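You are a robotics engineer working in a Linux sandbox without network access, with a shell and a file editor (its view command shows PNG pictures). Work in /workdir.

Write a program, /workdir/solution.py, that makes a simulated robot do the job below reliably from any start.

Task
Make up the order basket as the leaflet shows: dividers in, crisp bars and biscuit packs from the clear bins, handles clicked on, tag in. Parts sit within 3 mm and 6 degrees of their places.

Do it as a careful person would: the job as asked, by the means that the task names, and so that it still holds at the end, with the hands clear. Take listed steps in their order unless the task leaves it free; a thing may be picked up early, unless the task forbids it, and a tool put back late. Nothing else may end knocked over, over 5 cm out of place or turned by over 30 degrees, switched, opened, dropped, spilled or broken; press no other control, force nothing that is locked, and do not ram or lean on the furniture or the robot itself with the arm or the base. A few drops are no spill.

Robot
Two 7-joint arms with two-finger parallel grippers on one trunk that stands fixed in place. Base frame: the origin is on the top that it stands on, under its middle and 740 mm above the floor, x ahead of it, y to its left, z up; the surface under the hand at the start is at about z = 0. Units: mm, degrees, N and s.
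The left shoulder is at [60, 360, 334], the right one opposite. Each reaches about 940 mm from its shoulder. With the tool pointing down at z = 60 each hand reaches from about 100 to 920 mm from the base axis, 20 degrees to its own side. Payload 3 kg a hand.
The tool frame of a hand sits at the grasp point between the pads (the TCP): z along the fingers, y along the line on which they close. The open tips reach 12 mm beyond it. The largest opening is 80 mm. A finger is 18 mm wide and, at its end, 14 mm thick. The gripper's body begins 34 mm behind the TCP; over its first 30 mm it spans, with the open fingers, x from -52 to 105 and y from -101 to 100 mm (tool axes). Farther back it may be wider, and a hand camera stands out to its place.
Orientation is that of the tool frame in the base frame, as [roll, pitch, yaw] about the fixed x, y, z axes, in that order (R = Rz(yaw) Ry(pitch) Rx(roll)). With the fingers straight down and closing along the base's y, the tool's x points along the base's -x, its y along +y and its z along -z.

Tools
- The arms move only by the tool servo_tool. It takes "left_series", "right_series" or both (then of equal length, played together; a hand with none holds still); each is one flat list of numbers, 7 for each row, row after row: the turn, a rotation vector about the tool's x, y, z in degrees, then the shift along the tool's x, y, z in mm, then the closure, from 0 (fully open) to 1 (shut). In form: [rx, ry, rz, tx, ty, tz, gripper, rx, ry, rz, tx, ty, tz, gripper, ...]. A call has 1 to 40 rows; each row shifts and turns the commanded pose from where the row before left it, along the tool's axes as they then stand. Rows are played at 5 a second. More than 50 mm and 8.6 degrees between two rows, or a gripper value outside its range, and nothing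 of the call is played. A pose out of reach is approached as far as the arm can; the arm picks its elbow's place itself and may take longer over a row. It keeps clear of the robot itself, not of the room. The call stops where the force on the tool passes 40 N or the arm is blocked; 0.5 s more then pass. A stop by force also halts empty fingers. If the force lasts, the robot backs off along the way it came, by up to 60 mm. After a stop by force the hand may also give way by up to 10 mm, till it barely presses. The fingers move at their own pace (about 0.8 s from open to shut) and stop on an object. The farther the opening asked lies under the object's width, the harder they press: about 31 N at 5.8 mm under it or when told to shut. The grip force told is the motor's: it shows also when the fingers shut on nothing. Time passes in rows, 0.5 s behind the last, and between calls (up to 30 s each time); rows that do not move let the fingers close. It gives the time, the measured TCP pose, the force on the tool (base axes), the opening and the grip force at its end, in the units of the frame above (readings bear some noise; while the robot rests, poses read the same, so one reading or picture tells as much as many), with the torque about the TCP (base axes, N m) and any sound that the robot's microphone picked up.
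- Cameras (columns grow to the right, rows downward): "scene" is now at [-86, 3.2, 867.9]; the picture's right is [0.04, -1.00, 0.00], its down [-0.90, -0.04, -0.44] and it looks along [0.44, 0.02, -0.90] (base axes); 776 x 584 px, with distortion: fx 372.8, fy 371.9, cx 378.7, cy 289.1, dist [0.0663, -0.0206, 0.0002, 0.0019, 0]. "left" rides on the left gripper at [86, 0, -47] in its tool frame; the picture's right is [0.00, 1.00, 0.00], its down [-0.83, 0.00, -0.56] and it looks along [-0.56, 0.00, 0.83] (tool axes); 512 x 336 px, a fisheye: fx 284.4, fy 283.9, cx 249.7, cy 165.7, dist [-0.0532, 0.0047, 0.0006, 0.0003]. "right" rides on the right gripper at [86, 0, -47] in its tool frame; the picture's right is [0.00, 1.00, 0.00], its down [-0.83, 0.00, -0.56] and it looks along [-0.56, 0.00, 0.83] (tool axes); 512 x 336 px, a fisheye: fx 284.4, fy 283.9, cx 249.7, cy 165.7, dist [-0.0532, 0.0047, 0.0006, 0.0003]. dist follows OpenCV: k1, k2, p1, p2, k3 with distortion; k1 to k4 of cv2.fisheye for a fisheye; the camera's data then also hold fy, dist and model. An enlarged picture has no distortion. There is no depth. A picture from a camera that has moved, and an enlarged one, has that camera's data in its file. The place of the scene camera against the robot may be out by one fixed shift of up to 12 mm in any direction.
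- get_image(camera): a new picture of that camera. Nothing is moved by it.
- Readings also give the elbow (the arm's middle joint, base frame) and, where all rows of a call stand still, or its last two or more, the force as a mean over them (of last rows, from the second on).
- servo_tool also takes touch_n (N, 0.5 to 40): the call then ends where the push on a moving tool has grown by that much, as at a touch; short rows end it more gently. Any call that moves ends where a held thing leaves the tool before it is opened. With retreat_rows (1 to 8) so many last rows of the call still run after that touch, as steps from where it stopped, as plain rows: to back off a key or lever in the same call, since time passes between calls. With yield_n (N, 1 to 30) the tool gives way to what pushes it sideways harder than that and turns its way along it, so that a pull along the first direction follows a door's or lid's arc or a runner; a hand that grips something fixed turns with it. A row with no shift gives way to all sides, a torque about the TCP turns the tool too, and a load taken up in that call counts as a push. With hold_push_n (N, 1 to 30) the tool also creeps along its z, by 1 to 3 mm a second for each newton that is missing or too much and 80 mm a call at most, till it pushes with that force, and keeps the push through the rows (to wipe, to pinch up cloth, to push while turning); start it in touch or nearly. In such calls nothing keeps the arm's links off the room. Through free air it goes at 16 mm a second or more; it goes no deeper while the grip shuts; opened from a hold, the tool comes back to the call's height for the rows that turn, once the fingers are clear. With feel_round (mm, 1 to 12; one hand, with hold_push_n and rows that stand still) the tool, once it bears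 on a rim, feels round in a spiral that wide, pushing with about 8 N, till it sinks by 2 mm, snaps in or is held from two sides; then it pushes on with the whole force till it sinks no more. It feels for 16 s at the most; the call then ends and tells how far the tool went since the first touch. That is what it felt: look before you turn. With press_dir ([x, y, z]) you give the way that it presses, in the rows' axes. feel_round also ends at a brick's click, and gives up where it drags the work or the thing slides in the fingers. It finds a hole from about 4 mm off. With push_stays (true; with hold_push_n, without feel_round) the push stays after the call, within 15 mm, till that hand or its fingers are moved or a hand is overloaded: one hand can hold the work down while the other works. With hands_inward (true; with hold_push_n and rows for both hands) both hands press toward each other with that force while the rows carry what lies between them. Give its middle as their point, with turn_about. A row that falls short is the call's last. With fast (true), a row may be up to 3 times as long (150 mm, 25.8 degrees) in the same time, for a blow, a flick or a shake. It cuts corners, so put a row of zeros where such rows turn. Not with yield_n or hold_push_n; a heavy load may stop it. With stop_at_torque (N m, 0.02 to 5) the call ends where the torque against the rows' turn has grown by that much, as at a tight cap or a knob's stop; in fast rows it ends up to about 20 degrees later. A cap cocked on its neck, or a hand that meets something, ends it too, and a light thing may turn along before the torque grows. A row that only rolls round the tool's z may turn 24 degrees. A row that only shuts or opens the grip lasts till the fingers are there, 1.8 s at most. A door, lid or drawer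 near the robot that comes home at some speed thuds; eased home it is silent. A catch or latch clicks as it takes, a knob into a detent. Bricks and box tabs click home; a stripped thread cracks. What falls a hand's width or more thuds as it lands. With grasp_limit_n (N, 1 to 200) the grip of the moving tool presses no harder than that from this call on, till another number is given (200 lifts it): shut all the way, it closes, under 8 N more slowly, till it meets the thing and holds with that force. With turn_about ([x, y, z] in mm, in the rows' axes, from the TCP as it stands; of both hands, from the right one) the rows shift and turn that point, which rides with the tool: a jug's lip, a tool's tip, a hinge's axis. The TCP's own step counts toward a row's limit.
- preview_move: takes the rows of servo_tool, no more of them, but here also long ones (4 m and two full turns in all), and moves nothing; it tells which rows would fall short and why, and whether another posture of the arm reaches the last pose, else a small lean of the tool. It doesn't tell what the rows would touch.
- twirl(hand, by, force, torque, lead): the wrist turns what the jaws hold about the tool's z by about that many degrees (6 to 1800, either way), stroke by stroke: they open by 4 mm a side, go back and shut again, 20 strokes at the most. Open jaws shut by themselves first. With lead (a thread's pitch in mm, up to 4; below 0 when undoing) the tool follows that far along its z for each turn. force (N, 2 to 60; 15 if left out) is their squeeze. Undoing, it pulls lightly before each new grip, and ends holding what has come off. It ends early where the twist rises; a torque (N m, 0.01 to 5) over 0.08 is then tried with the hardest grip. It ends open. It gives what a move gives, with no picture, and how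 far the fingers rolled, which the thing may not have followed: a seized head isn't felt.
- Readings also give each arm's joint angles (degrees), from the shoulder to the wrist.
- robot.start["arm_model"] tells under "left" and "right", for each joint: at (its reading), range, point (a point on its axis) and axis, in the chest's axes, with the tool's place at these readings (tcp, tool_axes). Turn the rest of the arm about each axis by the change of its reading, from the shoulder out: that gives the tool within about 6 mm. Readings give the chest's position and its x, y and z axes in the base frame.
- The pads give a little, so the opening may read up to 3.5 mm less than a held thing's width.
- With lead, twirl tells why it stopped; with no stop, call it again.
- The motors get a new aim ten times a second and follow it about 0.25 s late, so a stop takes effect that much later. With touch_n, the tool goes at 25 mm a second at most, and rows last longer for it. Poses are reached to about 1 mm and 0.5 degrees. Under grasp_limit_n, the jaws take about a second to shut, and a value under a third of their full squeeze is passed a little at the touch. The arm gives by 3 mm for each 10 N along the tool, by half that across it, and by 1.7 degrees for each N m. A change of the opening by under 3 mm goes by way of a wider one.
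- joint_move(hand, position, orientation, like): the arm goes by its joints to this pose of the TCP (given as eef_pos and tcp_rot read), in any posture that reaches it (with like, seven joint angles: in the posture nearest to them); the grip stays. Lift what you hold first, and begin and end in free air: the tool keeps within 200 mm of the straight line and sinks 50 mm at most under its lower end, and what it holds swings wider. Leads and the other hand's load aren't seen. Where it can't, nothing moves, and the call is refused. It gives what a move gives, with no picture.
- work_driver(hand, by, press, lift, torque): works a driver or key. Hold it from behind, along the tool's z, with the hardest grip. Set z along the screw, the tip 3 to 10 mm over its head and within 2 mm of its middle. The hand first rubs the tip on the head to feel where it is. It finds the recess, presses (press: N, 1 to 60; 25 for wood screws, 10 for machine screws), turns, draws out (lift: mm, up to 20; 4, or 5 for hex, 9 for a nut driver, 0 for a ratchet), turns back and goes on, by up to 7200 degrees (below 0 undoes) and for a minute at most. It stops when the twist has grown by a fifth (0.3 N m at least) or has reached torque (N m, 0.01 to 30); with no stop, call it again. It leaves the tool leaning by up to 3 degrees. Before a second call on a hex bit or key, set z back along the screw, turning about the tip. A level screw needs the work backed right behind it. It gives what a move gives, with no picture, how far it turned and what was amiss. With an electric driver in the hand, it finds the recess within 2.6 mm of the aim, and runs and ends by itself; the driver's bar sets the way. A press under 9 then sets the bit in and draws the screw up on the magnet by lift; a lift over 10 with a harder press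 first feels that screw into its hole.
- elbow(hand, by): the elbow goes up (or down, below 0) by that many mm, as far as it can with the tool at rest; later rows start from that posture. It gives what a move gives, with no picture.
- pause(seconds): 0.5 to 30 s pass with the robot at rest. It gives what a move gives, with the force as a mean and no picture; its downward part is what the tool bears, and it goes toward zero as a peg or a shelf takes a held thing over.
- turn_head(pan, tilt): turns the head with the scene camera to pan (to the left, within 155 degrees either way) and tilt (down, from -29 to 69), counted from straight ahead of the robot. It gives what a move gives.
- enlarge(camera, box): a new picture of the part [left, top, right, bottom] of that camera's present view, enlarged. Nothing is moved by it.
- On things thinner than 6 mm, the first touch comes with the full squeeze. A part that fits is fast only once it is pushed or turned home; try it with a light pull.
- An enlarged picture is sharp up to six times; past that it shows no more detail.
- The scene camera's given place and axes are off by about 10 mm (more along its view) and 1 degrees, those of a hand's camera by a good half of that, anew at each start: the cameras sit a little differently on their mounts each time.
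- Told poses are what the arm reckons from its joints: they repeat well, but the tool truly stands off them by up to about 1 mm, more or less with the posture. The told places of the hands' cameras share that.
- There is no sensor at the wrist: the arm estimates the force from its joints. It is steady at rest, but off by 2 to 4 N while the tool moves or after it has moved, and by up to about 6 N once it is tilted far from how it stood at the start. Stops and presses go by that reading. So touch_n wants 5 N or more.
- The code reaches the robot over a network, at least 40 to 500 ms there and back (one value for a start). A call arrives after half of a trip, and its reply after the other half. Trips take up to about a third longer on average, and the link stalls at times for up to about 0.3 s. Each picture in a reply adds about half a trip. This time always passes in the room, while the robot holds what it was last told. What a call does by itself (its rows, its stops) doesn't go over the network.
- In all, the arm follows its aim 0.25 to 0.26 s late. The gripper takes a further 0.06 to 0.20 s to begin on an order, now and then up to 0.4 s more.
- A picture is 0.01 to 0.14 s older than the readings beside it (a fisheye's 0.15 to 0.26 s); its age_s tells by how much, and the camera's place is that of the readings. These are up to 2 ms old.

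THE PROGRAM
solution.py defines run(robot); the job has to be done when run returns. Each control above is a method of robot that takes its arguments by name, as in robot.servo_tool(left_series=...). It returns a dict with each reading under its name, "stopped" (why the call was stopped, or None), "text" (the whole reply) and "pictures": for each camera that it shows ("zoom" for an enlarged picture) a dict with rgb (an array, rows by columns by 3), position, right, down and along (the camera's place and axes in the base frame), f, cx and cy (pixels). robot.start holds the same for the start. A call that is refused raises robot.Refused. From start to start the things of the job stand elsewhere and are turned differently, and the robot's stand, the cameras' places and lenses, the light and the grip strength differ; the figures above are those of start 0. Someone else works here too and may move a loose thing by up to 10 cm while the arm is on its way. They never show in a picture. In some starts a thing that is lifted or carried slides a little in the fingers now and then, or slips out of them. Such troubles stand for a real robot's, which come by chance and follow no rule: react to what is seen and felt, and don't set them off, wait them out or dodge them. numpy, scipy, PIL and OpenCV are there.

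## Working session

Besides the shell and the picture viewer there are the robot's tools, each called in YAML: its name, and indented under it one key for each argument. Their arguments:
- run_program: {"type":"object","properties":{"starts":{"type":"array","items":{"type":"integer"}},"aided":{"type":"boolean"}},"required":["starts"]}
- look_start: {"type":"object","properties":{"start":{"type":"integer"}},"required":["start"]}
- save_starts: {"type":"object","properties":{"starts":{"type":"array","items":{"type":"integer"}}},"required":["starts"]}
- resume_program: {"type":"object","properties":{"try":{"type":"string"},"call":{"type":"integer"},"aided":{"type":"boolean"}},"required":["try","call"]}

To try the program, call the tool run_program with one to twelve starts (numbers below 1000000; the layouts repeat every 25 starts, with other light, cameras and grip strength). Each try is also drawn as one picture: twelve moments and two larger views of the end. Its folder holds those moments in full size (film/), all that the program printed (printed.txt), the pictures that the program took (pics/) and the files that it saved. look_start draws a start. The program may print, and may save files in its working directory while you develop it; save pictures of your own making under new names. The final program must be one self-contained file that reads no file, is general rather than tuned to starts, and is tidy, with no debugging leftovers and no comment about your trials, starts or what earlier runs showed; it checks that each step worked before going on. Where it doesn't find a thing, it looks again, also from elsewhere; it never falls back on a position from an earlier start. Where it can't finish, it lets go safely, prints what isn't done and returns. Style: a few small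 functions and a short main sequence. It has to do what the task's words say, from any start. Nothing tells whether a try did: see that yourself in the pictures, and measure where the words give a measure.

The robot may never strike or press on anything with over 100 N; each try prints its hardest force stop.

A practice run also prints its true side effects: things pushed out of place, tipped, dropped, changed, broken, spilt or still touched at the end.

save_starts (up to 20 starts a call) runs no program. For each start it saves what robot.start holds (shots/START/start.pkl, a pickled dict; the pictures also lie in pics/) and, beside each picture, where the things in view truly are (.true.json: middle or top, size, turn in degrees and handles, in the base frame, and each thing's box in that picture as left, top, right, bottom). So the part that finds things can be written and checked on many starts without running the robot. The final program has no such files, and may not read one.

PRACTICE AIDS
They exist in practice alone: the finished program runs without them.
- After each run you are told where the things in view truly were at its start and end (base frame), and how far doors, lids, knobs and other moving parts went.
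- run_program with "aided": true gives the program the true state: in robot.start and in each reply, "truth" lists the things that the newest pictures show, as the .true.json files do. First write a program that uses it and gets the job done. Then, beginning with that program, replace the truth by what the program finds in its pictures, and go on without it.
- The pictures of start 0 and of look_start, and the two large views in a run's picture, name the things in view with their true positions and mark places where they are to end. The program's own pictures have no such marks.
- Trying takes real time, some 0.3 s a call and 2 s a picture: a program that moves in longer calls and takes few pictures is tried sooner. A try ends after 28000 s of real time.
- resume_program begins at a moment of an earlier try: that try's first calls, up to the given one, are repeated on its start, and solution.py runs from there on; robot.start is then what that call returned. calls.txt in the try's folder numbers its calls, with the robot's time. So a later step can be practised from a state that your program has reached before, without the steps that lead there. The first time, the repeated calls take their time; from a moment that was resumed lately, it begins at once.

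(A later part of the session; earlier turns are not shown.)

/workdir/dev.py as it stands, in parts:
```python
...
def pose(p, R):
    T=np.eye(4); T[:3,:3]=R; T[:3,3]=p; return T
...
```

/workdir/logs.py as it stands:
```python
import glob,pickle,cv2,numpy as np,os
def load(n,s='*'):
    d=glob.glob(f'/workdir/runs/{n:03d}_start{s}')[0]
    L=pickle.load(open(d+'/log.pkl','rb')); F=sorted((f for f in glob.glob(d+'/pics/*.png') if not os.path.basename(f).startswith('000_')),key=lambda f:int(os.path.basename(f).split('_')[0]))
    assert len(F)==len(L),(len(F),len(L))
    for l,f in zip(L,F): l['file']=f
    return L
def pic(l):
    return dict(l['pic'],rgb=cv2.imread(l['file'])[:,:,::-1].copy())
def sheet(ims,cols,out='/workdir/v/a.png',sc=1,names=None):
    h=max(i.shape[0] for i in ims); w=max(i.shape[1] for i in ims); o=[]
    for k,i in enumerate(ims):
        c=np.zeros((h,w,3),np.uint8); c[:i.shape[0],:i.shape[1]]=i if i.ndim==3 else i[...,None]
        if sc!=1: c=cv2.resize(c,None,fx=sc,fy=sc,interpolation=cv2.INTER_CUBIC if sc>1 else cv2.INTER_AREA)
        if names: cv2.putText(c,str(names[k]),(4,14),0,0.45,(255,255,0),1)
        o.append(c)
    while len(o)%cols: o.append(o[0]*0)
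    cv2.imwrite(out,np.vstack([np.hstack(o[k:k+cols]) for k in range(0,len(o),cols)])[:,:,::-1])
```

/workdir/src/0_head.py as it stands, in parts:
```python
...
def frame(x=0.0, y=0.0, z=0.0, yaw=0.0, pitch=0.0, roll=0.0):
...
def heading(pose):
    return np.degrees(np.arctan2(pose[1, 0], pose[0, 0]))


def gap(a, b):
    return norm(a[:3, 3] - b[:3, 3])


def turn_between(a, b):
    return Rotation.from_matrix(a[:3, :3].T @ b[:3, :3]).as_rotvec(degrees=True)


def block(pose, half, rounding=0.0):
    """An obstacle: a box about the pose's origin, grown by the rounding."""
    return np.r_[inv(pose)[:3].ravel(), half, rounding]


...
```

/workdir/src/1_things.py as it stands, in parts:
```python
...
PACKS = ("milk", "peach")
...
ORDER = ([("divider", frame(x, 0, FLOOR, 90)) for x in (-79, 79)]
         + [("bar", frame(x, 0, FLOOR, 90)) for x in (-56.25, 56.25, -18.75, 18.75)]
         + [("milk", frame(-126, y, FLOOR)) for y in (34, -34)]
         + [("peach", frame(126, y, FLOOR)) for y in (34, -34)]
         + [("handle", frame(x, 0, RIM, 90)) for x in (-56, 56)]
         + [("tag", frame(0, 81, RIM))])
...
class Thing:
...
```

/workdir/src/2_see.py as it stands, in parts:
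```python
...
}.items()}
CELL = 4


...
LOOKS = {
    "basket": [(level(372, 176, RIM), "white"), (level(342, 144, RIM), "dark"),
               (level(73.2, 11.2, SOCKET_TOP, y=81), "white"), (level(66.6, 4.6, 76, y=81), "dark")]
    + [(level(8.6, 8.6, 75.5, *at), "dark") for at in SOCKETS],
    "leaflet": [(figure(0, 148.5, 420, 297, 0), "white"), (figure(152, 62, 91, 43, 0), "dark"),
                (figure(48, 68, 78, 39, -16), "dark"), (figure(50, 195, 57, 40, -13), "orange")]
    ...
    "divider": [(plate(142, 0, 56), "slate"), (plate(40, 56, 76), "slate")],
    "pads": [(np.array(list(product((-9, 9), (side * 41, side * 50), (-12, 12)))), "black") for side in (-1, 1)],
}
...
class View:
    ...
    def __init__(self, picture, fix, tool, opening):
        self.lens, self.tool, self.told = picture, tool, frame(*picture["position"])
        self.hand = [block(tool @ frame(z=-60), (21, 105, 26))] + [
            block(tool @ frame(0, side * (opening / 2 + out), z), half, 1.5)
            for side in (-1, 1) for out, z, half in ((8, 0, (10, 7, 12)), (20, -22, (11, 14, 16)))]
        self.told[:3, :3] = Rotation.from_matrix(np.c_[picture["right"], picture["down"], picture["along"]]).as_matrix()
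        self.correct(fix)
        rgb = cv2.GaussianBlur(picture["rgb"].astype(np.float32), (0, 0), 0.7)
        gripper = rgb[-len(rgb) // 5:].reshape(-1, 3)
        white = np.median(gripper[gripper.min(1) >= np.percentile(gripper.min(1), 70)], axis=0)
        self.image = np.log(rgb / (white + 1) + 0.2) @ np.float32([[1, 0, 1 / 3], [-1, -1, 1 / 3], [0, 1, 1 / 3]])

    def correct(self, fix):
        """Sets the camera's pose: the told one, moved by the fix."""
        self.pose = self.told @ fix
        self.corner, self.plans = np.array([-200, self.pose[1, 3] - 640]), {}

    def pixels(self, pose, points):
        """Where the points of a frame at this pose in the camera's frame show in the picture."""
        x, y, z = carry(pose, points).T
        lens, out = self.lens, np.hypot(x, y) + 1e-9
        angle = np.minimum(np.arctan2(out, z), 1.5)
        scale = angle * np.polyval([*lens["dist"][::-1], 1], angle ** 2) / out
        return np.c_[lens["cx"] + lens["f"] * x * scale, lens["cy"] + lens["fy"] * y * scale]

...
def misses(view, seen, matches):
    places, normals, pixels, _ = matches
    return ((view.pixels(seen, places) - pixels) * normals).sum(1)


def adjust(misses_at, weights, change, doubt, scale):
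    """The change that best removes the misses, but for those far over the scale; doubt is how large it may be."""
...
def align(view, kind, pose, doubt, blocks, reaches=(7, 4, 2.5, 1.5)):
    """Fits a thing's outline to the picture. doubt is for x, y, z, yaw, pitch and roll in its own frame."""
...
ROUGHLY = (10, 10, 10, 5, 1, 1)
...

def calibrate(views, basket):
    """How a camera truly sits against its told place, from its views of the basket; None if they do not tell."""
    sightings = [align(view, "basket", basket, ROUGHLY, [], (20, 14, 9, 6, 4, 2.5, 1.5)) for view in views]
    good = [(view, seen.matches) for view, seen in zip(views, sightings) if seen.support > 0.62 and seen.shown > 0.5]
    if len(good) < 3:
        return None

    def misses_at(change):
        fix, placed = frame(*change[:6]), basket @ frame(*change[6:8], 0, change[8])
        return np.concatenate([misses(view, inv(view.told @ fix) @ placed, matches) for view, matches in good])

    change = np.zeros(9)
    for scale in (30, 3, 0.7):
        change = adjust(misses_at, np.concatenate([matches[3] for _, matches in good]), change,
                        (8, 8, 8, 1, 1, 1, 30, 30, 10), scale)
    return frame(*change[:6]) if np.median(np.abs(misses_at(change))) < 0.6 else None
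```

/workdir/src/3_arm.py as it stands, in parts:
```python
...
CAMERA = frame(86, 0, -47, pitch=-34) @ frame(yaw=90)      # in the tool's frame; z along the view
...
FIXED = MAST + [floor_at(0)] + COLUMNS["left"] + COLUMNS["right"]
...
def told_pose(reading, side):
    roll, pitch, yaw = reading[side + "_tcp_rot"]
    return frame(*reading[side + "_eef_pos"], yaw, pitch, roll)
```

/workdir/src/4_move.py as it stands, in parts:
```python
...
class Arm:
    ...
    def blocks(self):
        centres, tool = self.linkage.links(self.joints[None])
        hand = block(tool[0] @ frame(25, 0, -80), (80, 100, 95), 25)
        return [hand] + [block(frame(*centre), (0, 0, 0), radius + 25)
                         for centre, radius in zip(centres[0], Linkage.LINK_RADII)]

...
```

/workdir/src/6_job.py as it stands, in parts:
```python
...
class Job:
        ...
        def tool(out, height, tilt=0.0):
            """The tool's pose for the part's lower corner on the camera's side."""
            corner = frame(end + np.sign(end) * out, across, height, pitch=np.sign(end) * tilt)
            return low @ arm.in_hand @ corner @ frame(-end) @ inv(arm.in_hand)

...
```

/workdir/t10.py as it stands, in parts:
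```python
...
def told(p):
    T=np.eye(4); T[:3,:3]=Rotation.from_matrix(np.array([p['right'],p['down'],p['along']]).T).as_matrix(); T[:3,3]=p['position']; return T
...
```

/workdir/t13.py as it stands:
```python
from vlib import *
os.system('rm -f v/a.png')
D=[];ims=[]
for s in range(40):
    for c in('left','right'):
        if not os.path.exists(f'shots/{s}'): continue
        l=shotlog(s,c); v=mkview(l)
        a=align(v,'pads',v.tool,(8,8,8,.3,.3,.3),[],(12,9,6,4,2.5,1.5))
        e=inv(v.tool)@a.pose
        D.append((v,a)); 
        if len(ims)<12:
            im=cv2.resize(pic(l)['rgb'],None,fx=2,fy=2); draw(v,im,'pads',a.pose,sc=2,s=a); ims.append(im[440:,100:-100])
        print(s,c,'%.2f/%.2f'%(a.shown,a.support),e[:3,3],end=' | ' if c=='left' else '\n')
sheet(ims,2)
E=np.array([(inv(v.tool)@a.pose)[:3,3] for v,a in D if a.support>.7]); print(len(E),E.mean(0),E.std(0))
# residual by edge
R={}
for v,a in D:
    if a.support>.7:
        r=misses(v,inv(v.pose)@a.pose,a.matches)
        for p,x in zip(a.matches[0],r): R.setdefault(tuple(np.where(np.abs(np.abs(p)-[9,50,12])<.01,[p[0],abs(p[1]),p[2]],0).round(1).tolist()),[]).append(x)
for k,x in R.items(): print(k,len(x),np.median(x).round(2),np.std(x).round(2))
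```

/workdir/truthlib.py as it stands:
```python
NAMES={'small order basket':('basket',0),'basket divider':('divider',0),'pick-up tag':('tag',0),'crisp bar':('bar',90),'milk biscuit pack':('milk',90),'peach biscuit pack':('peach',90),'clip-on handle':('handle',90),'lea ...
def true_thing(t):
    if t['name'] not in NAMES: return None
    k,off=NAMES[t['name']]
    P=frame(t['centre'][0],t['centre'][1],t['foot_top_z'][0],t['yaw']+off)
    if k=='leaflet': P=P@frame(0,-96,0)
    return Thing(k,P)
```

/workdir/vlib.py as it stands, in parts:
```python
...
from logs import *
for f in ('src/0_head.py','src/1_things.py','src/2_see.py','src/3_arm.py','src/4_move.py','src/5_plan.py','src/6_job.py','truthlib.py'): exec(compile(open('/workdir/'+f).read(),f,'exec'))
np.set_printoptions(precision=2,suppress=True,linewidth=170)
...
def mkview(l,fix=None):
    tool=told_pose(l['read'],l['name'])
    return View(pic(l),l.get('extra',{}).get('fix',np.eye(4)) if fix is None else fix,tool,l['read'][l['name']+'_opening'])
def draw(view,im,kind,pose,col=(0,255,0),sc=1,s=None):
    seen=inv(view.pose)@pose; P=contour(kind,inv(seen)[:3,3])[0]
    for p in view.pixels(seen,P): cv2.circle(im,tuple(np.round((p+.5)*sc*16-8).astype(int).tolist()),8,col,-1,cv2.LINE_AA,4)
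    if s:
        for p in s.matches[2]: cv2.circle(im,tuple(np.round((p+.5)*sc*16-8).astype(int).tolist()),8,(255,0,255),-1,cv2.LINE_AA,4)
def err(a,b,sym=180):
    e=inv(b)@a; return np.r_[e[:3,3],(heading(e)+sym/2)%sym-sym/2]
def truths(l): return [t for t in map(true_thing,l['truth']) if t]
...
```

View /workdir/v/a.png

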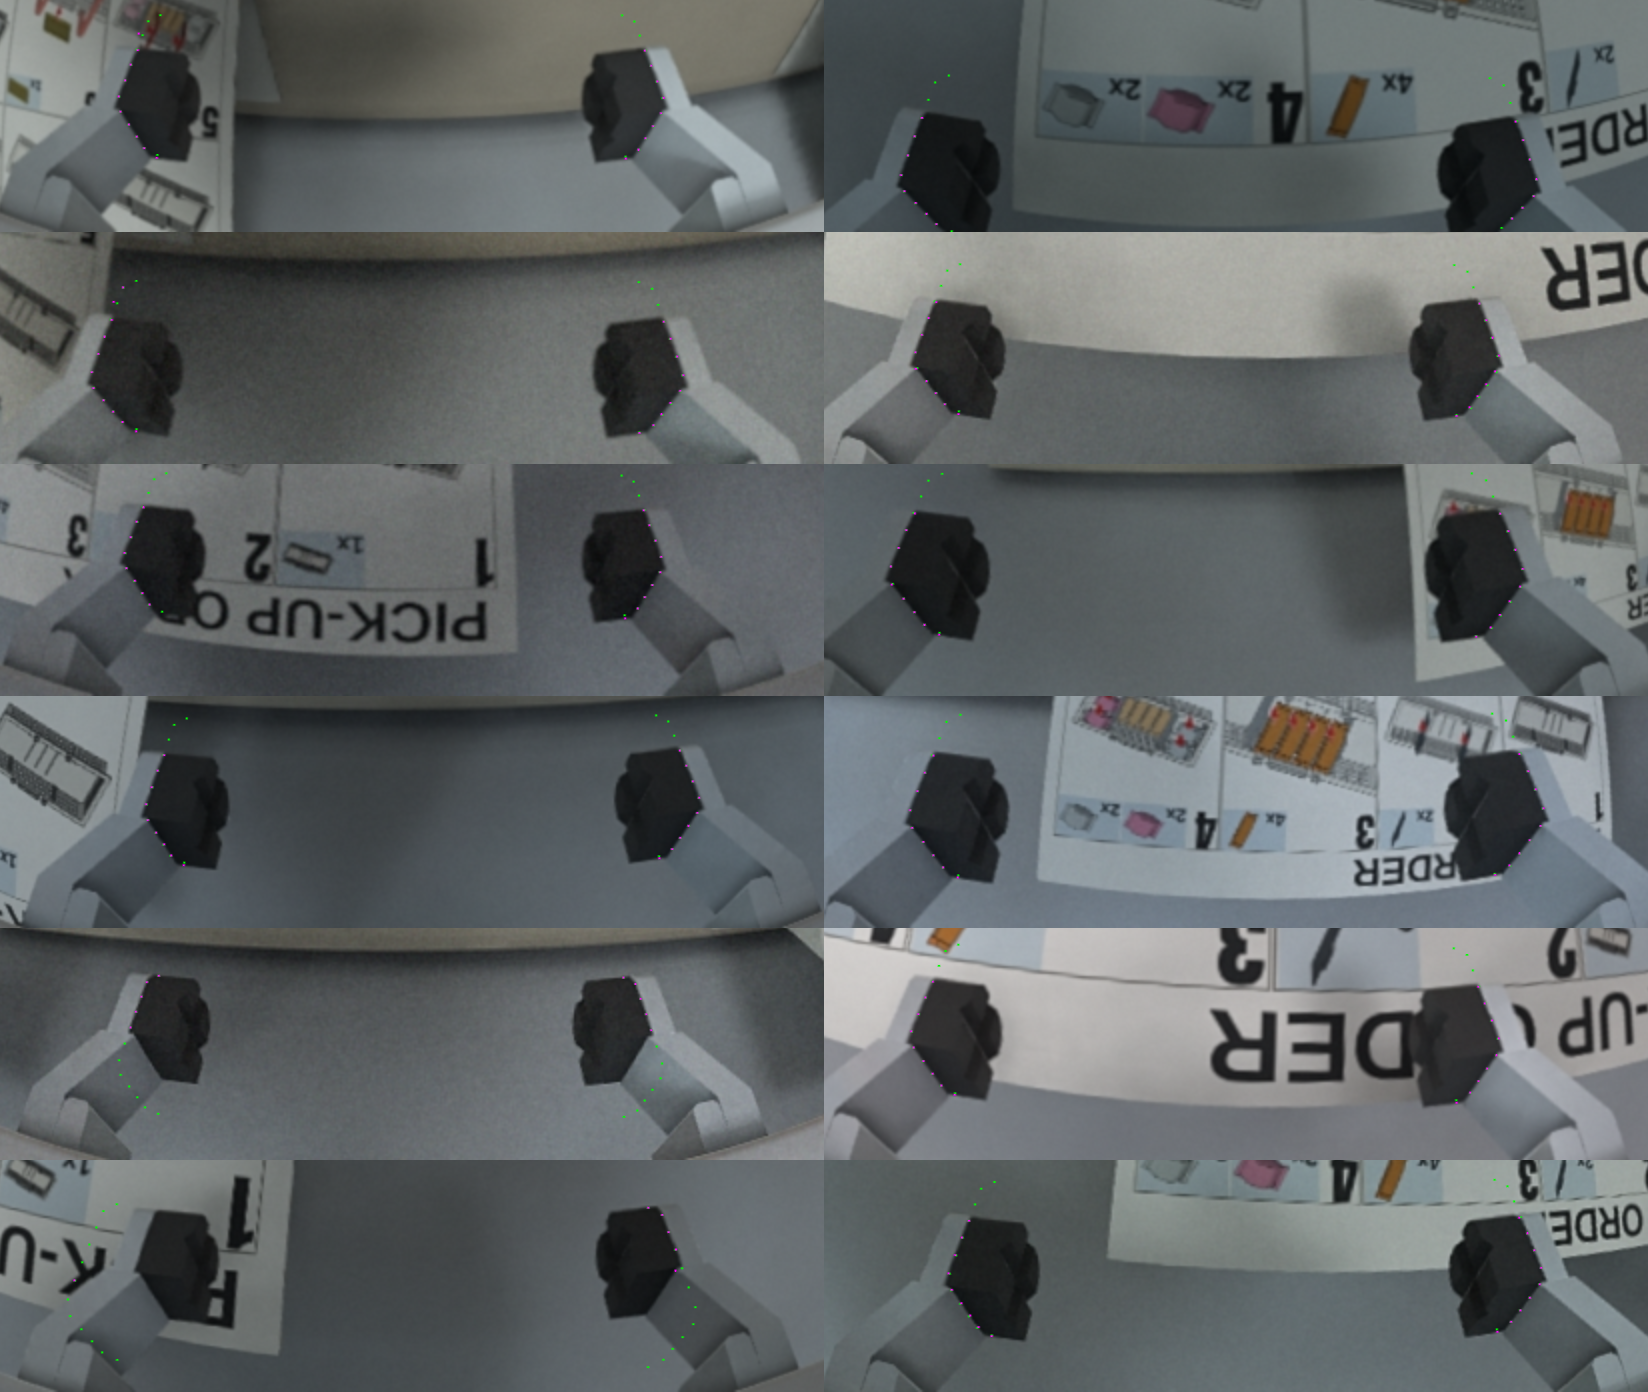

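```bash
cd /workdir && sed -i 's/(side \* 41, side \* 50), (-12, 12)/(side * 41, side * 50), (-4.5, 12)/' src/2_see.py && sed -i 's/\[9,50,12\]/[9,50,abs(p[2]) if p[2] in(12,-4.5) else 99]/' t13.py && python3 t13.py | awk 'NR>40 || /\/0\.[0-6]/'
cat > t14.py <<'E'
from vlib import *
# joint fit: camera fixes from basket views with truth, pad dimensions shared
sets=[]
for run,s in [(16,2),(16,3),(16,7),(16,9),(13,9),(13,13),(13,16),(13,20),(11,7)]:
  L=[l for l in load(run,s) if l['name']!='scene' and l['truth']]
  for side in('right','left'):
    Ls=[l for l in L if l['name']==side]
    data=[]; groups={}; pads=[]
    for l in Ls:
        B=[t for t in truths(l) if t.kind=='basket']
        v=mkview(l,np.eye(4)); ex=l.get('extra',{})
        if l['read'][side+'_opening']>79.5 and len(pads)<8:
            a=align(v,'pads',v.tool,(8,8,8,.3,.3,.3),[],(14,10,7,4,2.5,1.5))
            if a.support>.75: pads.append((v,a.matches))
        if not B or (run==11 and 'check' not in l['tag']): continue
        cov=[b for k,p in ex.get('placed',{}).items() for b in Thing(ORDER[k][0],p).blocks()]
        if ex.get('held'): cov+=Thing(ex['held'][0],ex['aim']@ex['held'][1]).blocks()
        a=align(v,'basket',B[0].pose,ROUGHLY,cov,(20,14,9,6,4,2.5,1.5))
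        if a.support>.66 and a.shown>.6:
            key=tuple(np.round(B[0].pose[:2].ravel(),3)); g=groups.setdefault(key,len(groups))
            data.append((v,a.matches,B[0].pose,g))
    if len(data)<4 or len(pads)<2: continue
    def ms(c): return np.concatenate([misses(v,inv(v.told@frame(*c[:6]))@B@frame(*c[6+3*g:8+3*g],0,c[8+3*g]),m) for v,m,B,g in data])
    c=np.zeros(6+3*len(groups)); w=np.concatenate([d[1][3] for d in data])
    for sc in(30,3,.7): c=adjust(ms,w,c,[8,8,8,1,1,1]+[2,2,2]*len(groups),sc)
    k=np.zeros(3); ks=[]
    for v,m in pads:
        for sc in(30,3,.7): k=adjust(lambda k:misses(v,inv(v.told@frame(*c[:6]))@v.tool@frame(*k),m),m[3],k,[20]*3,sc)
        ks.append(k)
    print(run,s,side,len(data),len(pads),c[:6],'pad offs',np.median(ks,0),np.std(ks,0)); sets.append(np.median(ks,0))
print(np.mean(sets,0),np.std(sets,0))
E
python3 t14.py
```

```text
0 left 1.00/0.90 [-5.66 -2.37  8.63] | 0 right 1.00/0.23 [ 6.6  -0.26  0.53]
11 left 1.00/0.95 [ 0.54 -0.05 -3.41] | 11 right 1.00/0.69 [ 1.11 -0.31 -4.32]
12 left 1.00/0.90 [-2.58  1.23  3.41] | 12 right 1.00/0.57 [0.82 3.09 1.34]
36 left 1.00/0.86 [-5.85 -5.61 -6.7 ] | 36 right 1.00/0.21 [ 1.9  -0.42  2.68]
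76 [-1.16 -0.92  1.2 ] [4.57 3.57 5.44]
(-9.0, 0.0, -4.5) 145 -0.89 0.55
(0.0, 50.0, -4.5) 607 0.16 0.26
(9.0, 50.0, 0.0) 602 -0.16 0.46
(9.0, 0.0, 12.0) 99 3.39 0.65
16 2 right 7 8 [ 5.68  4.28  9.85  0.72 -0.38 -0.81] pad offs [-1.91  1.74  1.12] [2.81 1.75 1.87]
16 2 left 19 6 [  2.69   2.3  -10.01  -0.26  -0.38   0.14] pad offs [-1.99 -0.23  1.08] [0.75 0.6  0.52]
16 3 right 15 8 [-0.89  3.23  9.63  0.01  0.24 -0.38] pad offs [-1.85  0.46  0.03] [0.5  0.88 0.28]
16 7 right 15 8 [ 5.86  2.92  0.12 -0.34 -0.29 -0.06] pad offs [-0.76  0.05  0.53] [0.47 0.74 0.34]
16 7 left 14 7 [ 4.61  1.4   4.24  0.08 -0.09  0.04] pad offs [-1.93  1.64  0.88] [0.79 0.79 0.4 ]
16 9 right 9 8 [ -0.03   2.35 -13.43   0.24   0.82   0.04] pad offs [-2.85  0.76  1.14] [0.53 0.79 0.28]
16 9 left 20 6 [  1.81   2.69 -12.3    0.26  -0.28  -0.16] pad offs [-1.36 -0.27  1.93] [0.65 0.77 0.41]
13 9 right 8 8 [  0.83   0.9  -13.4    0.36   0.71  -0.14] pad offs [-1.58  1.55  2.04] [0.75 0.55 0.53]
13 9 left 7 8 [  2.57   1.68 -11.98   0.27  -0.37  -0.33] pad offs [-1.11 -0.18  2.57] [0.68 0.84 0.38]
13 13 right 7 8 [-0.33  2.38  3.93  0.42  0.7  -1.01] pad offs [-1.11  1.07  0.66] [0.69 0.67 0.36]
13 16 right 8 8 [ 7.14  0.   -8.56 -0.33  0.55 -0.34] pad offs [-0.91  0.41  1.23] [0.58 0.67 0.3 ]
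13 20 right 8 8 [-1.33  0.24  8.33 -0.37  0.74 -0.03] pad offs [-1.56  1.8   1.39] [0.61 0.48 0.33]
13 20 left 7 8 [ 1.9  -5.21 -0.04 -0.46  0.57  0.2 ] pad offs [-0.49 -0.18  1.22] [0.71 1.03 0.5 ]
[-1.49  0.66  1.22] [0.61 0.78 0.64]
```

```bash
cd /workdir && cat > t15.py <<'E'
from vlib import *
for s in (3,7,9):
  for side in ('right','left'):
    L=[l for l in load(16,s) if l['name']==side]
    R=[]
    for l in L:
        v=mkview(l,np.eye(4)); d=inv(CAMERA)@inv(v.tool)@v.told; R.append(np.r_[d[:3,3],turn_between(np.eye(4),d)])
    R=np.array(R); print(s,side,len(R),R.mean(0),R.std(0))
print(L[3]['pic'], L[3]['read'])
P=[]
for l in L:
    if l['read'][side+'_opening']>79.5:
        v=mkview(l,np.eye(4)); a=align(v,'pads',v.tool,(8,8,8,.3,.3,.3),[],(14,10,7,4,2.5,1.5)); print(l['read'][side+'_opening'],round(a.support,2),(inv(v.told)@a.pose)[:3,3],(inv(v.told)@v.tool)[:3,3])
E
python3 t15.py
```

```text
3 right 22 [ 0.33  1.44 -1.1  -0.24 -0.05  0.04] [0.69 0.5  0.27 0.04 0.05 0.07]
3 left 3 [ 0.33 -0.68  0.74 -0.21 -0.03  0.06] [0.79 0.27 0.21 0.01 0.   0.06]
7 right 24 [-0.1   0.84 -1.16 -0.24 -0.06  0.12] [0.87 0.6  0.42 0.07 0.12 0.07]
7 left 21 [ 0.56 -0.06  0.5  -0.2  -0.03  0.13] [0.81 0.66 0.42 0.05 0.09 0.07]
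9 right 12 [ 0.09  0.85  0.11 -0.2   0.01 -0.07] [1.03 0.62 0.25 0.05 0.11 0.08]
9 left 30 [-0.15 -0.61  0.35 -0.2   0.03 -0.07] [0.91 0.71 0.49 0.04 0.06 0.05]
{'position': array([306.1, -30.9, 414.7]), 'right': array([ 0.84,  0.54, -0.  ]), 'down': array([ 0.52, -0.82,  0.24]), 'along': array([ 0.13, -0.21, -0.97]), 'f': 284.4, 'cx': 249.7, 'cy': 165.7, 'fy': 283.9, 'dist': array([-0.05,  0.  ,  0.  ,  0.  ]), 'model': 'fisheye', 'age_s': 0.174} {'stopped': None, 'clock': 81.6, 'left_eef_pos': [341.5, -85.4, 341.7], 'left_tcp_rot': [-180.0, -20.0, 122.3], 'left_wrist_force': [1.4, 0.4, 0.3], 'left_ft_torque': [-0.05, 0.29, 0.05], 'left_opening': 80.1, 'left_finger_force': 0.2, 'left_joint angles': [52.6, 8.6, 5.4, 103.6, -0.7, 88.0, 0.6], 'left_elbow': [132.0, 253.0, 633.8], 'right_eef_pos': [61.0, -800.1, 442.4], 'right_tcp_rot': [-179.9, -31.8, 89.8], 'right_wrist_force': [1.2, -1.8, -3.0], 'right_ft_torque': [0.46, -0.09, -0.01], 'right_opening': 80.1, 'right_finger_force': 0.0, 'right_joint angles': [-79.4, -0.1, -10.5, 100.1, 0.1, 111.8, 0.3], 'right_elbow': [60.1, -441.9, 650.1], 'chest position': [-0.0, -0.2, 333.9], 'chest axes': [[1.0, -0.0001, 0.0], [0.0001, 1.0, 0.0], [0.0, 0.0, 1.0]], 'head pan, tilt': [-24.8, 61.8]}
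80.1 0.9 [ -0.96  42.51 101.48] [ 0.67 45.33 86.91]
80.1 0.86 [ -0.94  42.42 101.51] [-0.06 45.65 86.43]
80.1 0.87 [ -0.91  42.42 101.53] [-1.17 45.49 86.65]
80.1 0.86 [ -0.97  42.49 101.44] [ 0.74 45.15 86.68]
80.1 0.81 [ -0.9   42.39 101.35] [ 0.81 43.41 86.24]
80.1 0.65 [ -0.95  42.4  101.41] [ 0.97 45.39 87.31]
80.1 0.86 [ -0.99  42.49 101.58] [-0.71 45.57 86.54]
```

```bash
cd /workdir && cat > t15.py <<'E'
from vlib import *
for s in (3,7,9,2):
  for side in ('right','left'):
    L=[l for l in load(16,s) if l['name']==side]
    if len(L)<8: continue
    V=[mkview(l,np.eye(4)) for l in L]
    for nm,T in (('tool',[v.tool for v in V]),('aim',[l['extra']['aim'] for l in L])):
        A=np.vstack([np.c_[t[:3,:3],np.eye(3)] for t in T]); b=np.concatenate([v.told[:3,3]-(t@CAMERA)[:3,3] for v,t in zip(V,T)])
        x=np.linalg.lstsq(A,b,rcond=None)[0]; print(s,side,nm,x,'res',(A@x-b).reshape(-1,3).std(0))
    if s==9 and side=='left':
        for l,v in zip(L,V): print(l['n'],l['tag'][:14],v.tool[:3,3],v.told[:3,3]-(v.tool@CAMERA)[:3,3],v.tool[:3,3]-l['extra']['aim'][:3,3],'yaw %.0f'%heading(v.tool))
E
python3 t15.py
```

```text
3 right tool [-0.14  0.08 -0.47  1.09  0.43  1.05] res [0.15 0.17 0.21]
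3 right aim [ 0.12  0.17 -0.84  1.38  0.27  0.6 ] res [0.32 0.4  0.29]
7 right tool [-0.34  0.01 -0.16  0.68 -0.78  1.31] res [0.28 0.23 0.29]
7 right aim [-0.25 -0.11  0.37  0.67 -0.83  1.44] res [0.41 0.5  0.57]
7 left tool [-0.16  0.03 -0.56  0.44  1.08 -1.02] res [0.24 0.21 0.25]
7 left aim [-0.06  0.01 -0.91  0.33  1.49 -1.53] res [0.45 0.44 0.93]
9 right tool [-0.77  0.13 -0.15  0.64  0.89  0.14] res [0.35 0.45 0.16]
9 right aim [-0.97 -0.04  0.65  0.78  0.91  1.01] res [0.36 0.3  0.44]
9 left tool [-0.33  0.17 -0.12 -1.43  0.06 -0.66] res [0.22 0.16 0.26]
9 left aim [-0.04 -0.2   0.36 -1.27  0.28 -0.86] res [0.33 0.48 1.2 ]
6 sweep<get_read [279.6 -21.6 442.1] [-0.96  0.05 -0.28] [-0.57 -0.53 -0.28] yaw 120
8 sweep<get_read [484.6 245.  442.1] [-0.88  0.23 -0.82] [-0.4  -1.17 -0.28] yaw 165
12 sweep<get_read [420.3 611.9 442.6] [-1.27  0.37 -0.63] [ 0.07 -0.43  0.22] yaw -145
46 look_at<view_o [341.5 -85.4 341.7] [-0.81 -0.22 -0.58] [-0.55  0.33 -0.03] yaw 122
48 look_at<view_o [ 364.5 -193.   341.6] [-1.57 -0.03 -0.69] [-0.1   1.11 -0.13] yaw 27
50 look_at<view_o [ 290.9 -197.   316.7] [-1.27  0.14 -0.3 ] [-0.19  0.23 -0.75] yaw 113
52 look_at<view_o [ 324.4 -214.6  341.9] [-0.94  0.27 -0.9 ] [-0.28 -0.35  0.17] yaw -153
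56 look_before_pi [401.3 -58.9 261.9] [-0.89 -0.63 -0.6 ] [-0.29  0.52 -0.1 ] yaw 90
64 line_up<put<co [ 350.6 -115.4  262. ] [-1.01  0.11 -0.5 ] [-0.11  0.09  0.  ] yaw 174
66 line_up<put<co [ 350.5 -116.4  154.7] [-1.24  0.17 -0.5 ] [ 0.07 -0.48 -0.3 ] yaw 174
74 settle<complet [ 348.6 -116.   261.7] [-1.2   0.16 -0.4 ] [-0.62  0.59 -0.3 ] yaw 174
78 look_before_pi [ 403.9 -286.4  261.9] [-1.76  0.45 -0.63] [ 0.82  0.33 -0.1 ] yaw -90
87 line_up<put<co [ 361.2 -276.1  261.7] [-0.98  0.1  -0.66] [ 0.02 -0.05 -0.3 ] yaw 175
89 line_up<put<co [ 332.4 -273.4  155.5] [-1.22  0.18 -1.23] [-0.04 -0.18  0.5 ] yaw 175
97 settle<complet [ 359.5 -274.2  261.7] [-1.13 -0.03 -0.16] [-0.56  0.49 -0.3 ] yaw 175
102 look_before_pi [  96.7 -116.6  226. ] [-0.92 -0.34 -0.15] [-0.53  0.54  0.  ] yaw 87
109 line_up<put<co [ 308.6 -134.4  225.3] [-1.    0.33 -0.15] [ 0.13 -0.06 -0.7 ] yaw 174
111 line_up<put<co [ 307.3 -134.8  123.1] [-1.4   0.43 -0.39] [-0.32 -0.42 -0.28] yaw 175
117 settle<complet [ 304.5 -134.3  230.1] [-0.62  0.03 -0.64] [-0.62 -0.36 -0.39] yaw 175
125 settle<complet [ 306.5 -176.7  223.7] [-1.48 -0.19 -0.88] [-0.05  1.63 -4.3 ] yaw 84
133 settle<complet [ 303.5 -176.7  225.5] [-1.22 -0.35 -0.78] [ 0.11  0.79 -2.5 ] yaw 85
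136 look_before_pi [347.9 128.5 225.6] [-0.99  0.23 -0.7 ] [-0.1  0.3 -0.4] yaw 177
144 line_up<put<co [ 364.2 -252.5  225.8] [-1.38  0.32 -0.75] [ 0.01 -0.12 -0.2 ] yaw 175
146 line_up<put<co [ 364.1 -251.3  119.9] [-1.45  0.35 -0.79] [ 0.26 -0.43  0.08] yaw 174
152 settle<complet [ 366.3 -250.8  226.6] [-0.88 -0.01 -0.69] [ 0.01  0.14 -0.08] yaw 175
160 settle<complet [ 295.4 -243.5  225.5] [-1.69  0.25 -0.38] [ 0.2 -0.8  0.5] yaw -96
169 settle<complet [ 298.  -204.2  226.3] [-1.55  0.51 -1.26] [ 0.8 -0.5  1.3] yaw -96
206 settle<complet [ 300.4 -168.3  225.1] [-1.47 -0.52 -0.65] [ 0.14  0.63 -2.9 ] yaw 82
208 settle<complet [ 301.  -168.2  223. ] [-1.73 -0.24 -0.25] [ 0.6  0.1 -3.1] yaw 82
210 settle<complet [ 300.4 -168.6  222.1] [-1.47 -0.12 -0.55] [-0.6 -0.4 -2.9] yaw 82
2 right tool [-0.26 -0.12 -0.19 -0.14  0.86  1.15] res [0.27 0.37 0.1 ]
2 right aim [-0.15  0.3  -0.2   0.29  0.75  1.1 ] res [0.38 0.32 0.13]
2 left tool [-0.18  0.03 -0.58 -0.55 -0.91 -0.89] res [0.23 0.23 0.19]
2 left aim [ 0.01  0.03 -0.5  -0.54 -0.52 -0.99] res [0.48 0.5  1.01]
```

```bash
cd /workdir && python3 - <<'E'
p='src/2_see.py'; s=open(p).read()
old=s[s.index("        self.lens, self.tool, self.told = picture"):s.index("        self.correct(fix)")]
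new='''        self.lens, self.told = picture, tool @ CAMERA
        self.told[:3, :3] = Rotation.from_matrix(np.c_[picture["right"], picture["down"], picture["along"]]).as_matrix()
        self.tool = self.told @ inv(CAMERA)
        self.hand = [block(tool @ frame(z=-60), (21, 105, 26))] + [
            block(tool @ frame(0, side * (opening / 2 + out), z), half, 1.5)
            for side in (-1, 1) for out, z, half in ((8, 0, (10, 7, 12)), (20, -22, (11, 14, 16)))]
'''
s=s.replace(old,new).replace("CELL = 4\n","CAMERA = frame(86, 0, -47, pitch=-33.8) @ frame(yaw=90)      # in the tool's frame; z along the view\nCELL = 4\n")
s=s.replace("(side * 41, side * 50), (-4.5, 12))","(side * 41, side * 50), (-4.5, 10.7))").replace("product((-9, 9), (side","product((-9.5, 9), (side")
open(p,'w').write(s)
p='src/3_arm.py'; s=open(p).read()
import re
s=re.sub(r"CAMERA = .*\n","",s); open(p,'w').write(s)
E
cat >> t14.py <<'E'
R={}
for v,m in PP:
    k=np.zeros(3)
    for sc in(30,3,.7): k=adjust(lambda k:misses(v,inv(v.told)@v.tool@frame(*k),m),m[3],k,[20]*3,sc)
E
sed -i '/^R={}/,$d' t14.py
cat >> t14.py <<'E'
R={}; B=LOOKS['pads'][1][0]
for v,m,fx,k in PP:
    for p,x in zip(m[0],misses(v,inv(v.told@fx)@v.tool@frame(*k),m)):
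        p=np.array([p[0],abs(p[1]),p[2]]); R.setdefault(tuple(np.where((np.abs(p-B)<.01).any(0),p,0).round(1).tolist()),[]).append(x)
for k,x in R.items(): print(k,len(x),np.median(x).round(2),np.std(x).round(2))
E
sed -i 's/^sets=\[\]/sets=[];PP=[]/; s/        ks.append(k)/        ks.append(k); PP.append((v,m,frame(*c[:6]),k))/; s/np.std(ks,0)); sets/np.std(ks,0),"basket",c[6:].reshape(-1,3).mean(0)); sets/' t14.py; python3 t14.py; python3 - <<'E'
import os; os.chdir('/workdir')
from vlib import *
l=load(16,9)[5]; v=mkview(l); print(turn_between(told_pose(l['read'],l['name']),v.tool))
E
```

```text
16 2 right 7 8 [ 6.11  5.09  8.64  0.79 -0.48 -0.77] pad offs [-1.37  0.97  1.36] [2.38 1.58 1.47] basket [ 0.35 -0.31 -0.28]
16 2 left 19 7 [ 2.85  2.5  -9.51 -0.23 -0.37  0.13] pad offs [-1.37  0.65  1.67] [0.05 0.02 0.05] basket [-0.51 -0.42 -0.06]
16 3 right 15 8 [-0.77  4.2   8.38  0.02  0.23 -0.35] pad offs [-1.17  0.09  0.97] [0.02 0.01 0.01] basket [ 0.26 -0.1  -0.3 ]
16 7 right 15 8 [ 6.17  4.56 -0.79 -0.31 -0.36  0.07] pad offs [-1.27  0.71  1.09] [0.02 0.01 0.02] basket [-0.86 -0.58 -0.02]
16 7 left 14 7 [ 4.31  0.68  4.81  0.06 -0.04 -0.09] pad offs [-0.79  0.53  1.71] [0.05 0.01 0.03] basket [-0.99 -0.14  0.1 ]
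16 9 right 10 8 [ -0.07   3.19 -13.33   0.2    0.84   0.08] pad offs [-2.18  0.04  1.9 ] [0.01 0.04 0.03] basket [ 0.02 -0.3   0.03]
16 9 left 20 6 [  2.25   2.36 -11.62   0.23  -0.31  -0.23] pad offs [-1.48  0.46  2.32] [0.06 0.04 0.04] basket [-0.47 -0.15  0.07]
13 9 right 8 8 [  1.01   2.13 -13.05   0.31   0.71  -0.05] pad offs [-1.61  0.73  2.53] [0.01 0.02 0.04] basket [-0.37  0.08  0.24]
13 9 left 7 8 [  2.9    1.82 -11.3    0.28  -0.41  -0.35] pad offs [-1.33  0.84  2.67] [0.06 0.04 0.04] basket [-0.16  0.23  0.27]
13 13 right 7 8 [-0.46  3.71  2.6   0.35  0.71 -0.94] pad offs [-0.82  0.44  1.2 ] [0.02 0.01 0.01] basket [-0.37 -0.12 -0.06]
13 16 right 8 8 [ 6.99  1.44 -9.86 -0.35  0.56 -0.26] pad offs [-1.88 -0.06  1.19] [0.04 0.03 0.02] basket [ 0.16 -0.2  -0.06]
13 20 right 8 8 [-1.88  0.72  6.92 -0.34  0.8  -0.04] pad offs [-0.9   0.69  2.06] [0.02 0.03 0.03] basket [-0.64 -0.12  0.42]
13 20 left 7 8 [ 2.23 -5.16  0.7  -0.52  0.52  0.19] pad offs [-0.6   0.86  1.44] [0.05 0.03 0.03] basket [ 0.22 -0.19  0.45]
[-1.29  0.54  1.7 ] [0.43 0.32 0.54]
(-9.5, 0.0, -4.5) 197 -0.39 0.31
(0.0, 50.0, -4.5) 798 0.23 0.22
(9.0, 50.0, 0.0) 600 -0.2 0.2
(9.0, 0.0, 10.7) 200 1.15 0.55
[-0.14 -0.27 -0.04]
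```

```bash
cd /workdir && sed -i 's/pitch=-33.8/pitch=-34.2/; s/product((-9.5, 9), (side \* 41, side \* 50), (-4.5, 10.7))/product((-9, 9), (side * 41, side * 49), (-4.5, 10.2))/' src/2_see.py && python3 t14.py | tail -18;  python3 - <<'E'
import os; os.chdir('/workdir')
from vlib import *
for s in (2,3,7,9): print(np.mean([turn_between(told_pose(l['read'],l['name']),mkview(l).tool) for l in load(16,s)],0))
E
```

```text
16 2 right 7 8 [ 6.11  5.09  8.64  0.79 -0.48 -0.77] pad offs [-0.33  1.07 -0.03] [2.32 1.56 1.46] basket [ 0.35 -0.31 -0.28]
16 2 left 19 7 [ 2.85  2.5  -9.51 -0.23 -0.37  0.13] pad offs [-0.09  0.69 -0.01] [0.07 0.02 0.07] basket [-0.51 -0.42 -0.06]
16 3 right 15 8 [-0.77  4.2   8.38  0.02  0.23 -0.35] pad offs [-0.1   0.08 -0.41] [0.01 0.01 0.02] basket [ 0.26 -0.1  -0.3 ]
16 7 right 15 7 [ 6.17  4.56 -0.79 -0.31 -0.36  0.07] pad offs [-0.12  0.82 -0.44] [0.03 0.01 0.02] basket [-0.86 -0.58 -0.02]
16 7 left 14 7 [ 4.31  0.68  4.81  0.06 -0.04 -0.09] pad offs [0.36 0.6  0.3 ] [0.04 0.01 0.02] basket [-0.99 -0.14  0.1 ]
16 9 right 10 8 [ -0.07   3.19 -13.33   0.2    0.84   0.08] pad offs [-0.9   0.04  0.14] [0.01 0.04 0.03] basket [ 0.02 -0.3   0.03]
16 9 left 20 6 [  2.25   2.36 -11.62   0.23  -0.31  -0.23] pad offs [-0.19  0.49  0.6 ] [0.05 0.04 0.05] basket [-0.47 -0.15  0.07]
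13 9 right 8 8 [  1.01   2.13 -13.05   0.31   0.71  -0.05] pad offs [-0.32  0.74  0.78] [0.01 0.02 0.04] basket [-0.37  0.08  0.24]
13 9 left 7 8 [  2.9    1.82 -11.3    0.28  -0.41  -0.35] pad offs [-0.06  0.87  0.95] [0.05 0.04 0.05] basket [-0.16  0.23  0.27]
13 13 right 7 8 [-0.46  3.71  2.6   0.35  0.71 -0.94] pad offs [ 0.29  0.42 -0.25] [0.01 0.01 0.02] basket [-0.37 -0.12 -0.06]
13 16 right 8 8 [ 6.99  1.44 -9.86 -0.35  0.56 -0.26] pad offs [-0.58  0.08 -0.47] [0.03 0.02 0.02] basket [ 0.16 -0.2  -0.06]
13 20 right 8 8 [-1.88  0.72  6.92 -0.34  0.8  -0.04] pad offs [0.22 0.64 0.67] [0.02 0.03 0.03] basket [-0.64 -0.12  0.42]
13 20 left 7 8 [ 2.23 -5.16  0.7  -0.52  0.52  0.19] pad offs [0.73 0.89 0.08] [0.04 0.02 0.04] basket [ 0.22 -0.19  0.45]
[-0.08  0.57  0.15] [0.4  0.32 0.46]
(-9.0, 0.0, -4.5) 194 -0.61 0.32
(0.0, 49.0, -4.5) 790 0.22 0.19
(9.0, 49.0, 0.0) 594 -0.22 0.22
(9.0, 0.0, 10.2) 198 0.67 0.55
[-0.03  0.02  0.03]
[ 0.01 -0.03  0.06]
[-0.03 -0.02  0.13]
[ 0.01  0.   -0.07]
```

```bash
cd /workdir && python3 - <<'E'
p='src/2_see.py'; s=open(p).read()
a=s.index("def calibrate(")
s=s[:a]+'''def calibrate(views, basket):
    """How a camera truly sits against its told place, by the basket and the open pads; None if they do not tell."""
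    def misses_at(change):
        fix, placed = frame(*change[:6]), basket @ frame(*change[6:8], 0, change[8])
        return np.concatenate([misses(view, inv(view.told @ fix) @ (view.tool if kind == "pads" else placed), matches)
                               for view, kind, matches in marks])

    change, marks = np.zeros(9), []
    for kind, reaches in (("basket", (20, 14, 9, 6, 4, 2.5, 1.5)), ("pads", (7, 4, 2.5, 1.5))):
        for view in views:
            view.correct(frame(*change[:6]))
            seen = align(view, kind, view.tool if kind == "pads" else basket, ROUGHLY, [], reaches)
            marks += [(view, kind, seen.matches)] * bool(seen.support > 0.62 and seen.shown > 0.5)
        if len(marks) < 3:
            return None
        for scale in (30, 3, 0.7):
            change = adjust(misses_at, np.concatenate([matches[3] for *_, matches in marks]), change,
                            (8, 8, 8, 1, 1, 1, 30, 30, 10), scale)
    return frame(*change[:6]) if np.median(np.abs(misses_at(change))) < 0.6 else None
'''
open(p,'w').write(s)
E
cat > t16.py <<'E'
from vlib import *
import json
for s in range(25):
    T={}
    for f in glob.glob(f'shots/{s}/pics/*.true.json')+glob.glob(f'shots/{s+25}/pics/*.true.json'):
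        for t in json.load(open(f))['things']: T[t['name'],tuple(t['centre'])]=t
    T=list(T.values()); B=[true_thing(t).pose for t in T if t['name']=='small order basket'][0]
    for b in T:
        if b['name'].endswith('bin'):
            P=frame(*b['centre'][:2],0,b['yaw']); print(s,b['name'],'rel basket',np.subtract(b['centre'][:2],B[:2,3]),b['yaw'],[(t.kind,*err(t.pose,P)[[0,1,3]].round().astype(int).tolist()) for t in map(true_thing,T) if t and t.kind in('bar',)+PACKS and t.pose[2,3]>2 and gap(t.pose,P)<140])
    print('   ',s,[(t.kind,*(t.pose[:2,3]-B[:2,3]).round().astype(int).tolist(),round(heading(t.pose))%180) for t in map(true_thing,T) if t and t.kind in PACKS and t.pose[2,3]>2])
for s in (2,3,7,9):
  for side in('right','left'):
    L=[l for l in load(16,s) if l['name']==side and l['tag'].startswith('look_at')]
    if L: f=calibrate([mkview(l) for l in L],[t for t in truths(L[0]) if t.kind=='basket'][0].pose@frame(5,-6,0,1)); print(s,side,f[:3,3],turn_between(np.eye(4),f))
E
python3 t16.py
```

```text
0 low crisp bar bin rel basket [ 18. 341.] -89.0 [('bar', -86, 1, -88), ('bar', -29, 1, 89), ('bar', 28, 1, -89)]
    0 [('milk', -8, -330, 178), ('peach', -99, -414, 178)]
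    1 [('milk', 83, -303, 177)]
    2 [('milk', -17, -352, 166), ('milk', 35, -260, 178)]
3 low crisp bar bin rel basket [ -5. 342.] -94.0 [('bar', -85, -1, -88), ('bar', 29, 0, -88), ('bar', 85, 1, 88)]
3 low biscuit pack bin rel basket [  68. -346.] -90.0 [('peach', 42, -46, 88)]
    3 [('peach', 22, -388, 178)]
    4 [('milk', -56, -299, 20)]
    5 [('milk', -67, -277, 98), ('milk', 24, -280, 89)]
6 low crisp bar bin rel basket [ 69. 386.] -90.0 [('bar', -85, 0, -88), ('bar', 62, 48, -4)]
    6 [('milk', 147, -240, 86)]
    7 [('milk', -20, -342, 135)]
    8 [('milk', -67, -285, 170), ('peach', -85, -367, 166), ('peach', 22, -340, 73)]
    9 [('peach', 11, -357, 2)]
    10 [('milk', 16, -351, 13)]
11 low biscuit pack bin rel basket [   6. -371.] -89.0 [('milk', -12, -37, -15), ('peach', 42, 45, -88)]
    11 [('milk', -31, -360, 76), ('peach', 52, -412, 3)]
    12 [('peach', 31, -348, 2), ('peach', 32, -348, 2)]
    13 [('milk', 57, -268, 142)]
14 low biscuit pack bin rel basket [  -5. -322.] -95.0 [('milk', -41, 30, -55), ('peach', 42, 46, -88)]
    14 [('milk', 28, -284, 30), ('peach', 37, -368, 177)]
15 low biscuit pack bin rel basket [ -10. -315.] -90.0 [('milk', -53, 32, 87), ('peach', 42, 45, -88)]
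    15 [('milk', 22, -262, 177), ('peach', 35, -357, 2)]
    16 [('milk', 9, -322, 33), ('peach', -23, -429, 10)]
17 low crisp bar bin rel basket [-28. 364.] -95.0 [('bar', -85, 1, -88), ('bar', -28, 1, 89), ('bar', 29, 0, -89), ('bar', 85, -1, 88)]
    17 [('milk', 23, -359, 62)]
    18 [('milk', 1, -276, 178), ('peach', -47, -370, 152)]
    19 [('milk', 3, -262, 178)]
    20 [('milk', -81, -301, 7)]
    21 [('peach', 44, -413, 8)]
22 low crisp bar bin rel basket [-34. 336.] -93.0 [('bar', -29, -1, 89), ('bar', 28, -1, -88)]
    22 [('milk', -17, -320, 176)]
23 low biscuit pack bin rel basket [ -15. -315.] -90.0 [('milk', -42, 45, 88), ('peach', 53, -15, 87)]
    23 [('milk', 30, -273, 178), ('peach', -30, -368, 177)]
    24 [('milk', 90, -270, 75), ('peach', 132, -354, 2)]
2 right [4.6  4.77 8.5 ] [-0.81 -0.26  0.76]
2 left [ 1.87  2.36 -9.46] [ 0.1  -0.22 -0.27]
3 right [-1.08  3.84  8.75] [-0.45  0.32 -0.13]
7 right [ 4.46  4.41 -0.23] [ 0.05 -0.08 -0.84]
7 left [3.59 1.37 4.99] [0.01 0.06 0.12]
9 right [ -0.24   2.4  -13.58] [-0.04  0.86  0.06]
9 left [  1.33   2.42 -11.64] [-0.23 -0.17  0.09]
```

```bash
cd /workdir && cat > t17.py <<'E'
from vlib import *
os.system('rm -f v/a.png')
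ims=[];names=[]
def fixof(L,side):
    C=[l for l in L if l['name']==side and l['tag'].startswith('look_at<view_of<meas')]
    return calibrate([mkview(l) for l in C],[t for t in truths(C[0]) if t.kind=='basket'][0].pose)
if __name__=='__main__':
  for s,ns in ((9,(193,206,125)),(3,(124,))):
    L=load(16,s)
    for l in L:
        if l['n'] in ns and l['name']!='scene':
            v=mkview(l,fixof(L,l['name'])); im=cv2.resize(pic(l)['rgb'],None,fx=3,fy=3,interpolation=cv2.INTER_CUBIC)
            k=list(l['extra']['placed'])[-1]; P=l['extra']['placed'][k]
            t=min((t for t in truths(l) if t.kind=='bar'),key=lambda t:gap(t.pose,P))
            a=align(v,'bar',t.pose,(8,8,.5,8,.3,.3),FIXED); print(s,l['n'],a.shown,a.support,err(a.pose,t.pose))
            raw=im.copy(); draw(v,im,'bar',t.pose,sc=3,s=a)
            c=(v.pixels(inv(v.pose)@t.pose,np.array([[0,0,14.]]))[0]*3).astype(int); y0=max(c[1]-260,0); x0=max(c[0]-260,0)
            ims+=[raw[y0:y0+520,x0:x0+460],im[y0:y0+520,x0:x0+460]]; names+=['%d %d'%(s,l['n'])]*2
            print([v.image[int(p[1]),int(p[0])] for p in v.pixels(inv(v.pose)@t.pose,np.array([[40,0,24.],[-40,0,24],[35,13,20],[35,-13,20],[58,0,15],[-58,0,15]]))])
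  sheet(ims,4,names=names)
E
python3 t17.py
```

```text
9 125 1.0 0.6369814800263999 [-0.3  -0.79 -0.1   0.8 ]
[array([ 0.17, -0.29, -0.11], dtype=float32), array([ 0.2 , -0.33, -0.09], dtype=float32), array([ 0.28, -0.36, -0.82], dtype=float32), array([ 0.35, -0.46, -0.1 ], dtype=float32), array([ 0.4 , -0.62, -0.49], dtype=float32), array([ 0.42, -0.73, -0.6 ], dtype=float32)]
9 193 1.0 0.8916622929976152 [-0.36 -0.27  0.23 -0.39]
[array([ 0.42, -0.74, -0.25], dtype=float32), array([ 0.25, -0.43,  0.15], dtype=float32), array([ 0.18, -0.29, -0.02], dtype=float32), array([ 0.14, -0.22,  0.44], dtype=float32), array([ 0.47, -0.92, -0.29], dtype=float32), array([ 0.48, -0.84, -0.43], dtype=float32)]
9 206 1.0 0.4350685425754732 [-1.09  0.23 -0.08 -0.13]
[array([ 0.21, -0.37, -0.06], dtype=float32), array([ 0.13, -0.26,  0.11], dtype=float32), array([ 0.42, -0.53, -0.72], dtype=float32), array([ 0.24, -0.18,  0.19], dtype=float32), array([ 0.41, -0.54, -0.34], dtype=float32), array([ 0.24, -0.15, -0.08], dtype=float32)]
3 124 0.9285714285714286 0.942320274035361 [-0.51 -1.16  0.03 -0.19]
[array([ 0.33, -0.55, -0.32], dtype=float32), array([ 0.15, -0.27, -0.09], dtype=float32), array([ 0.26, -0.36, -0.64], dtype=float32), array([ 0.32, -0.42,  0.01], dtype=float32), array([ 0.45, -0.73, -0.4 ], dtype=float32), array([ 0.4 , -0.57, -0.73], dtype=float32)]
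```

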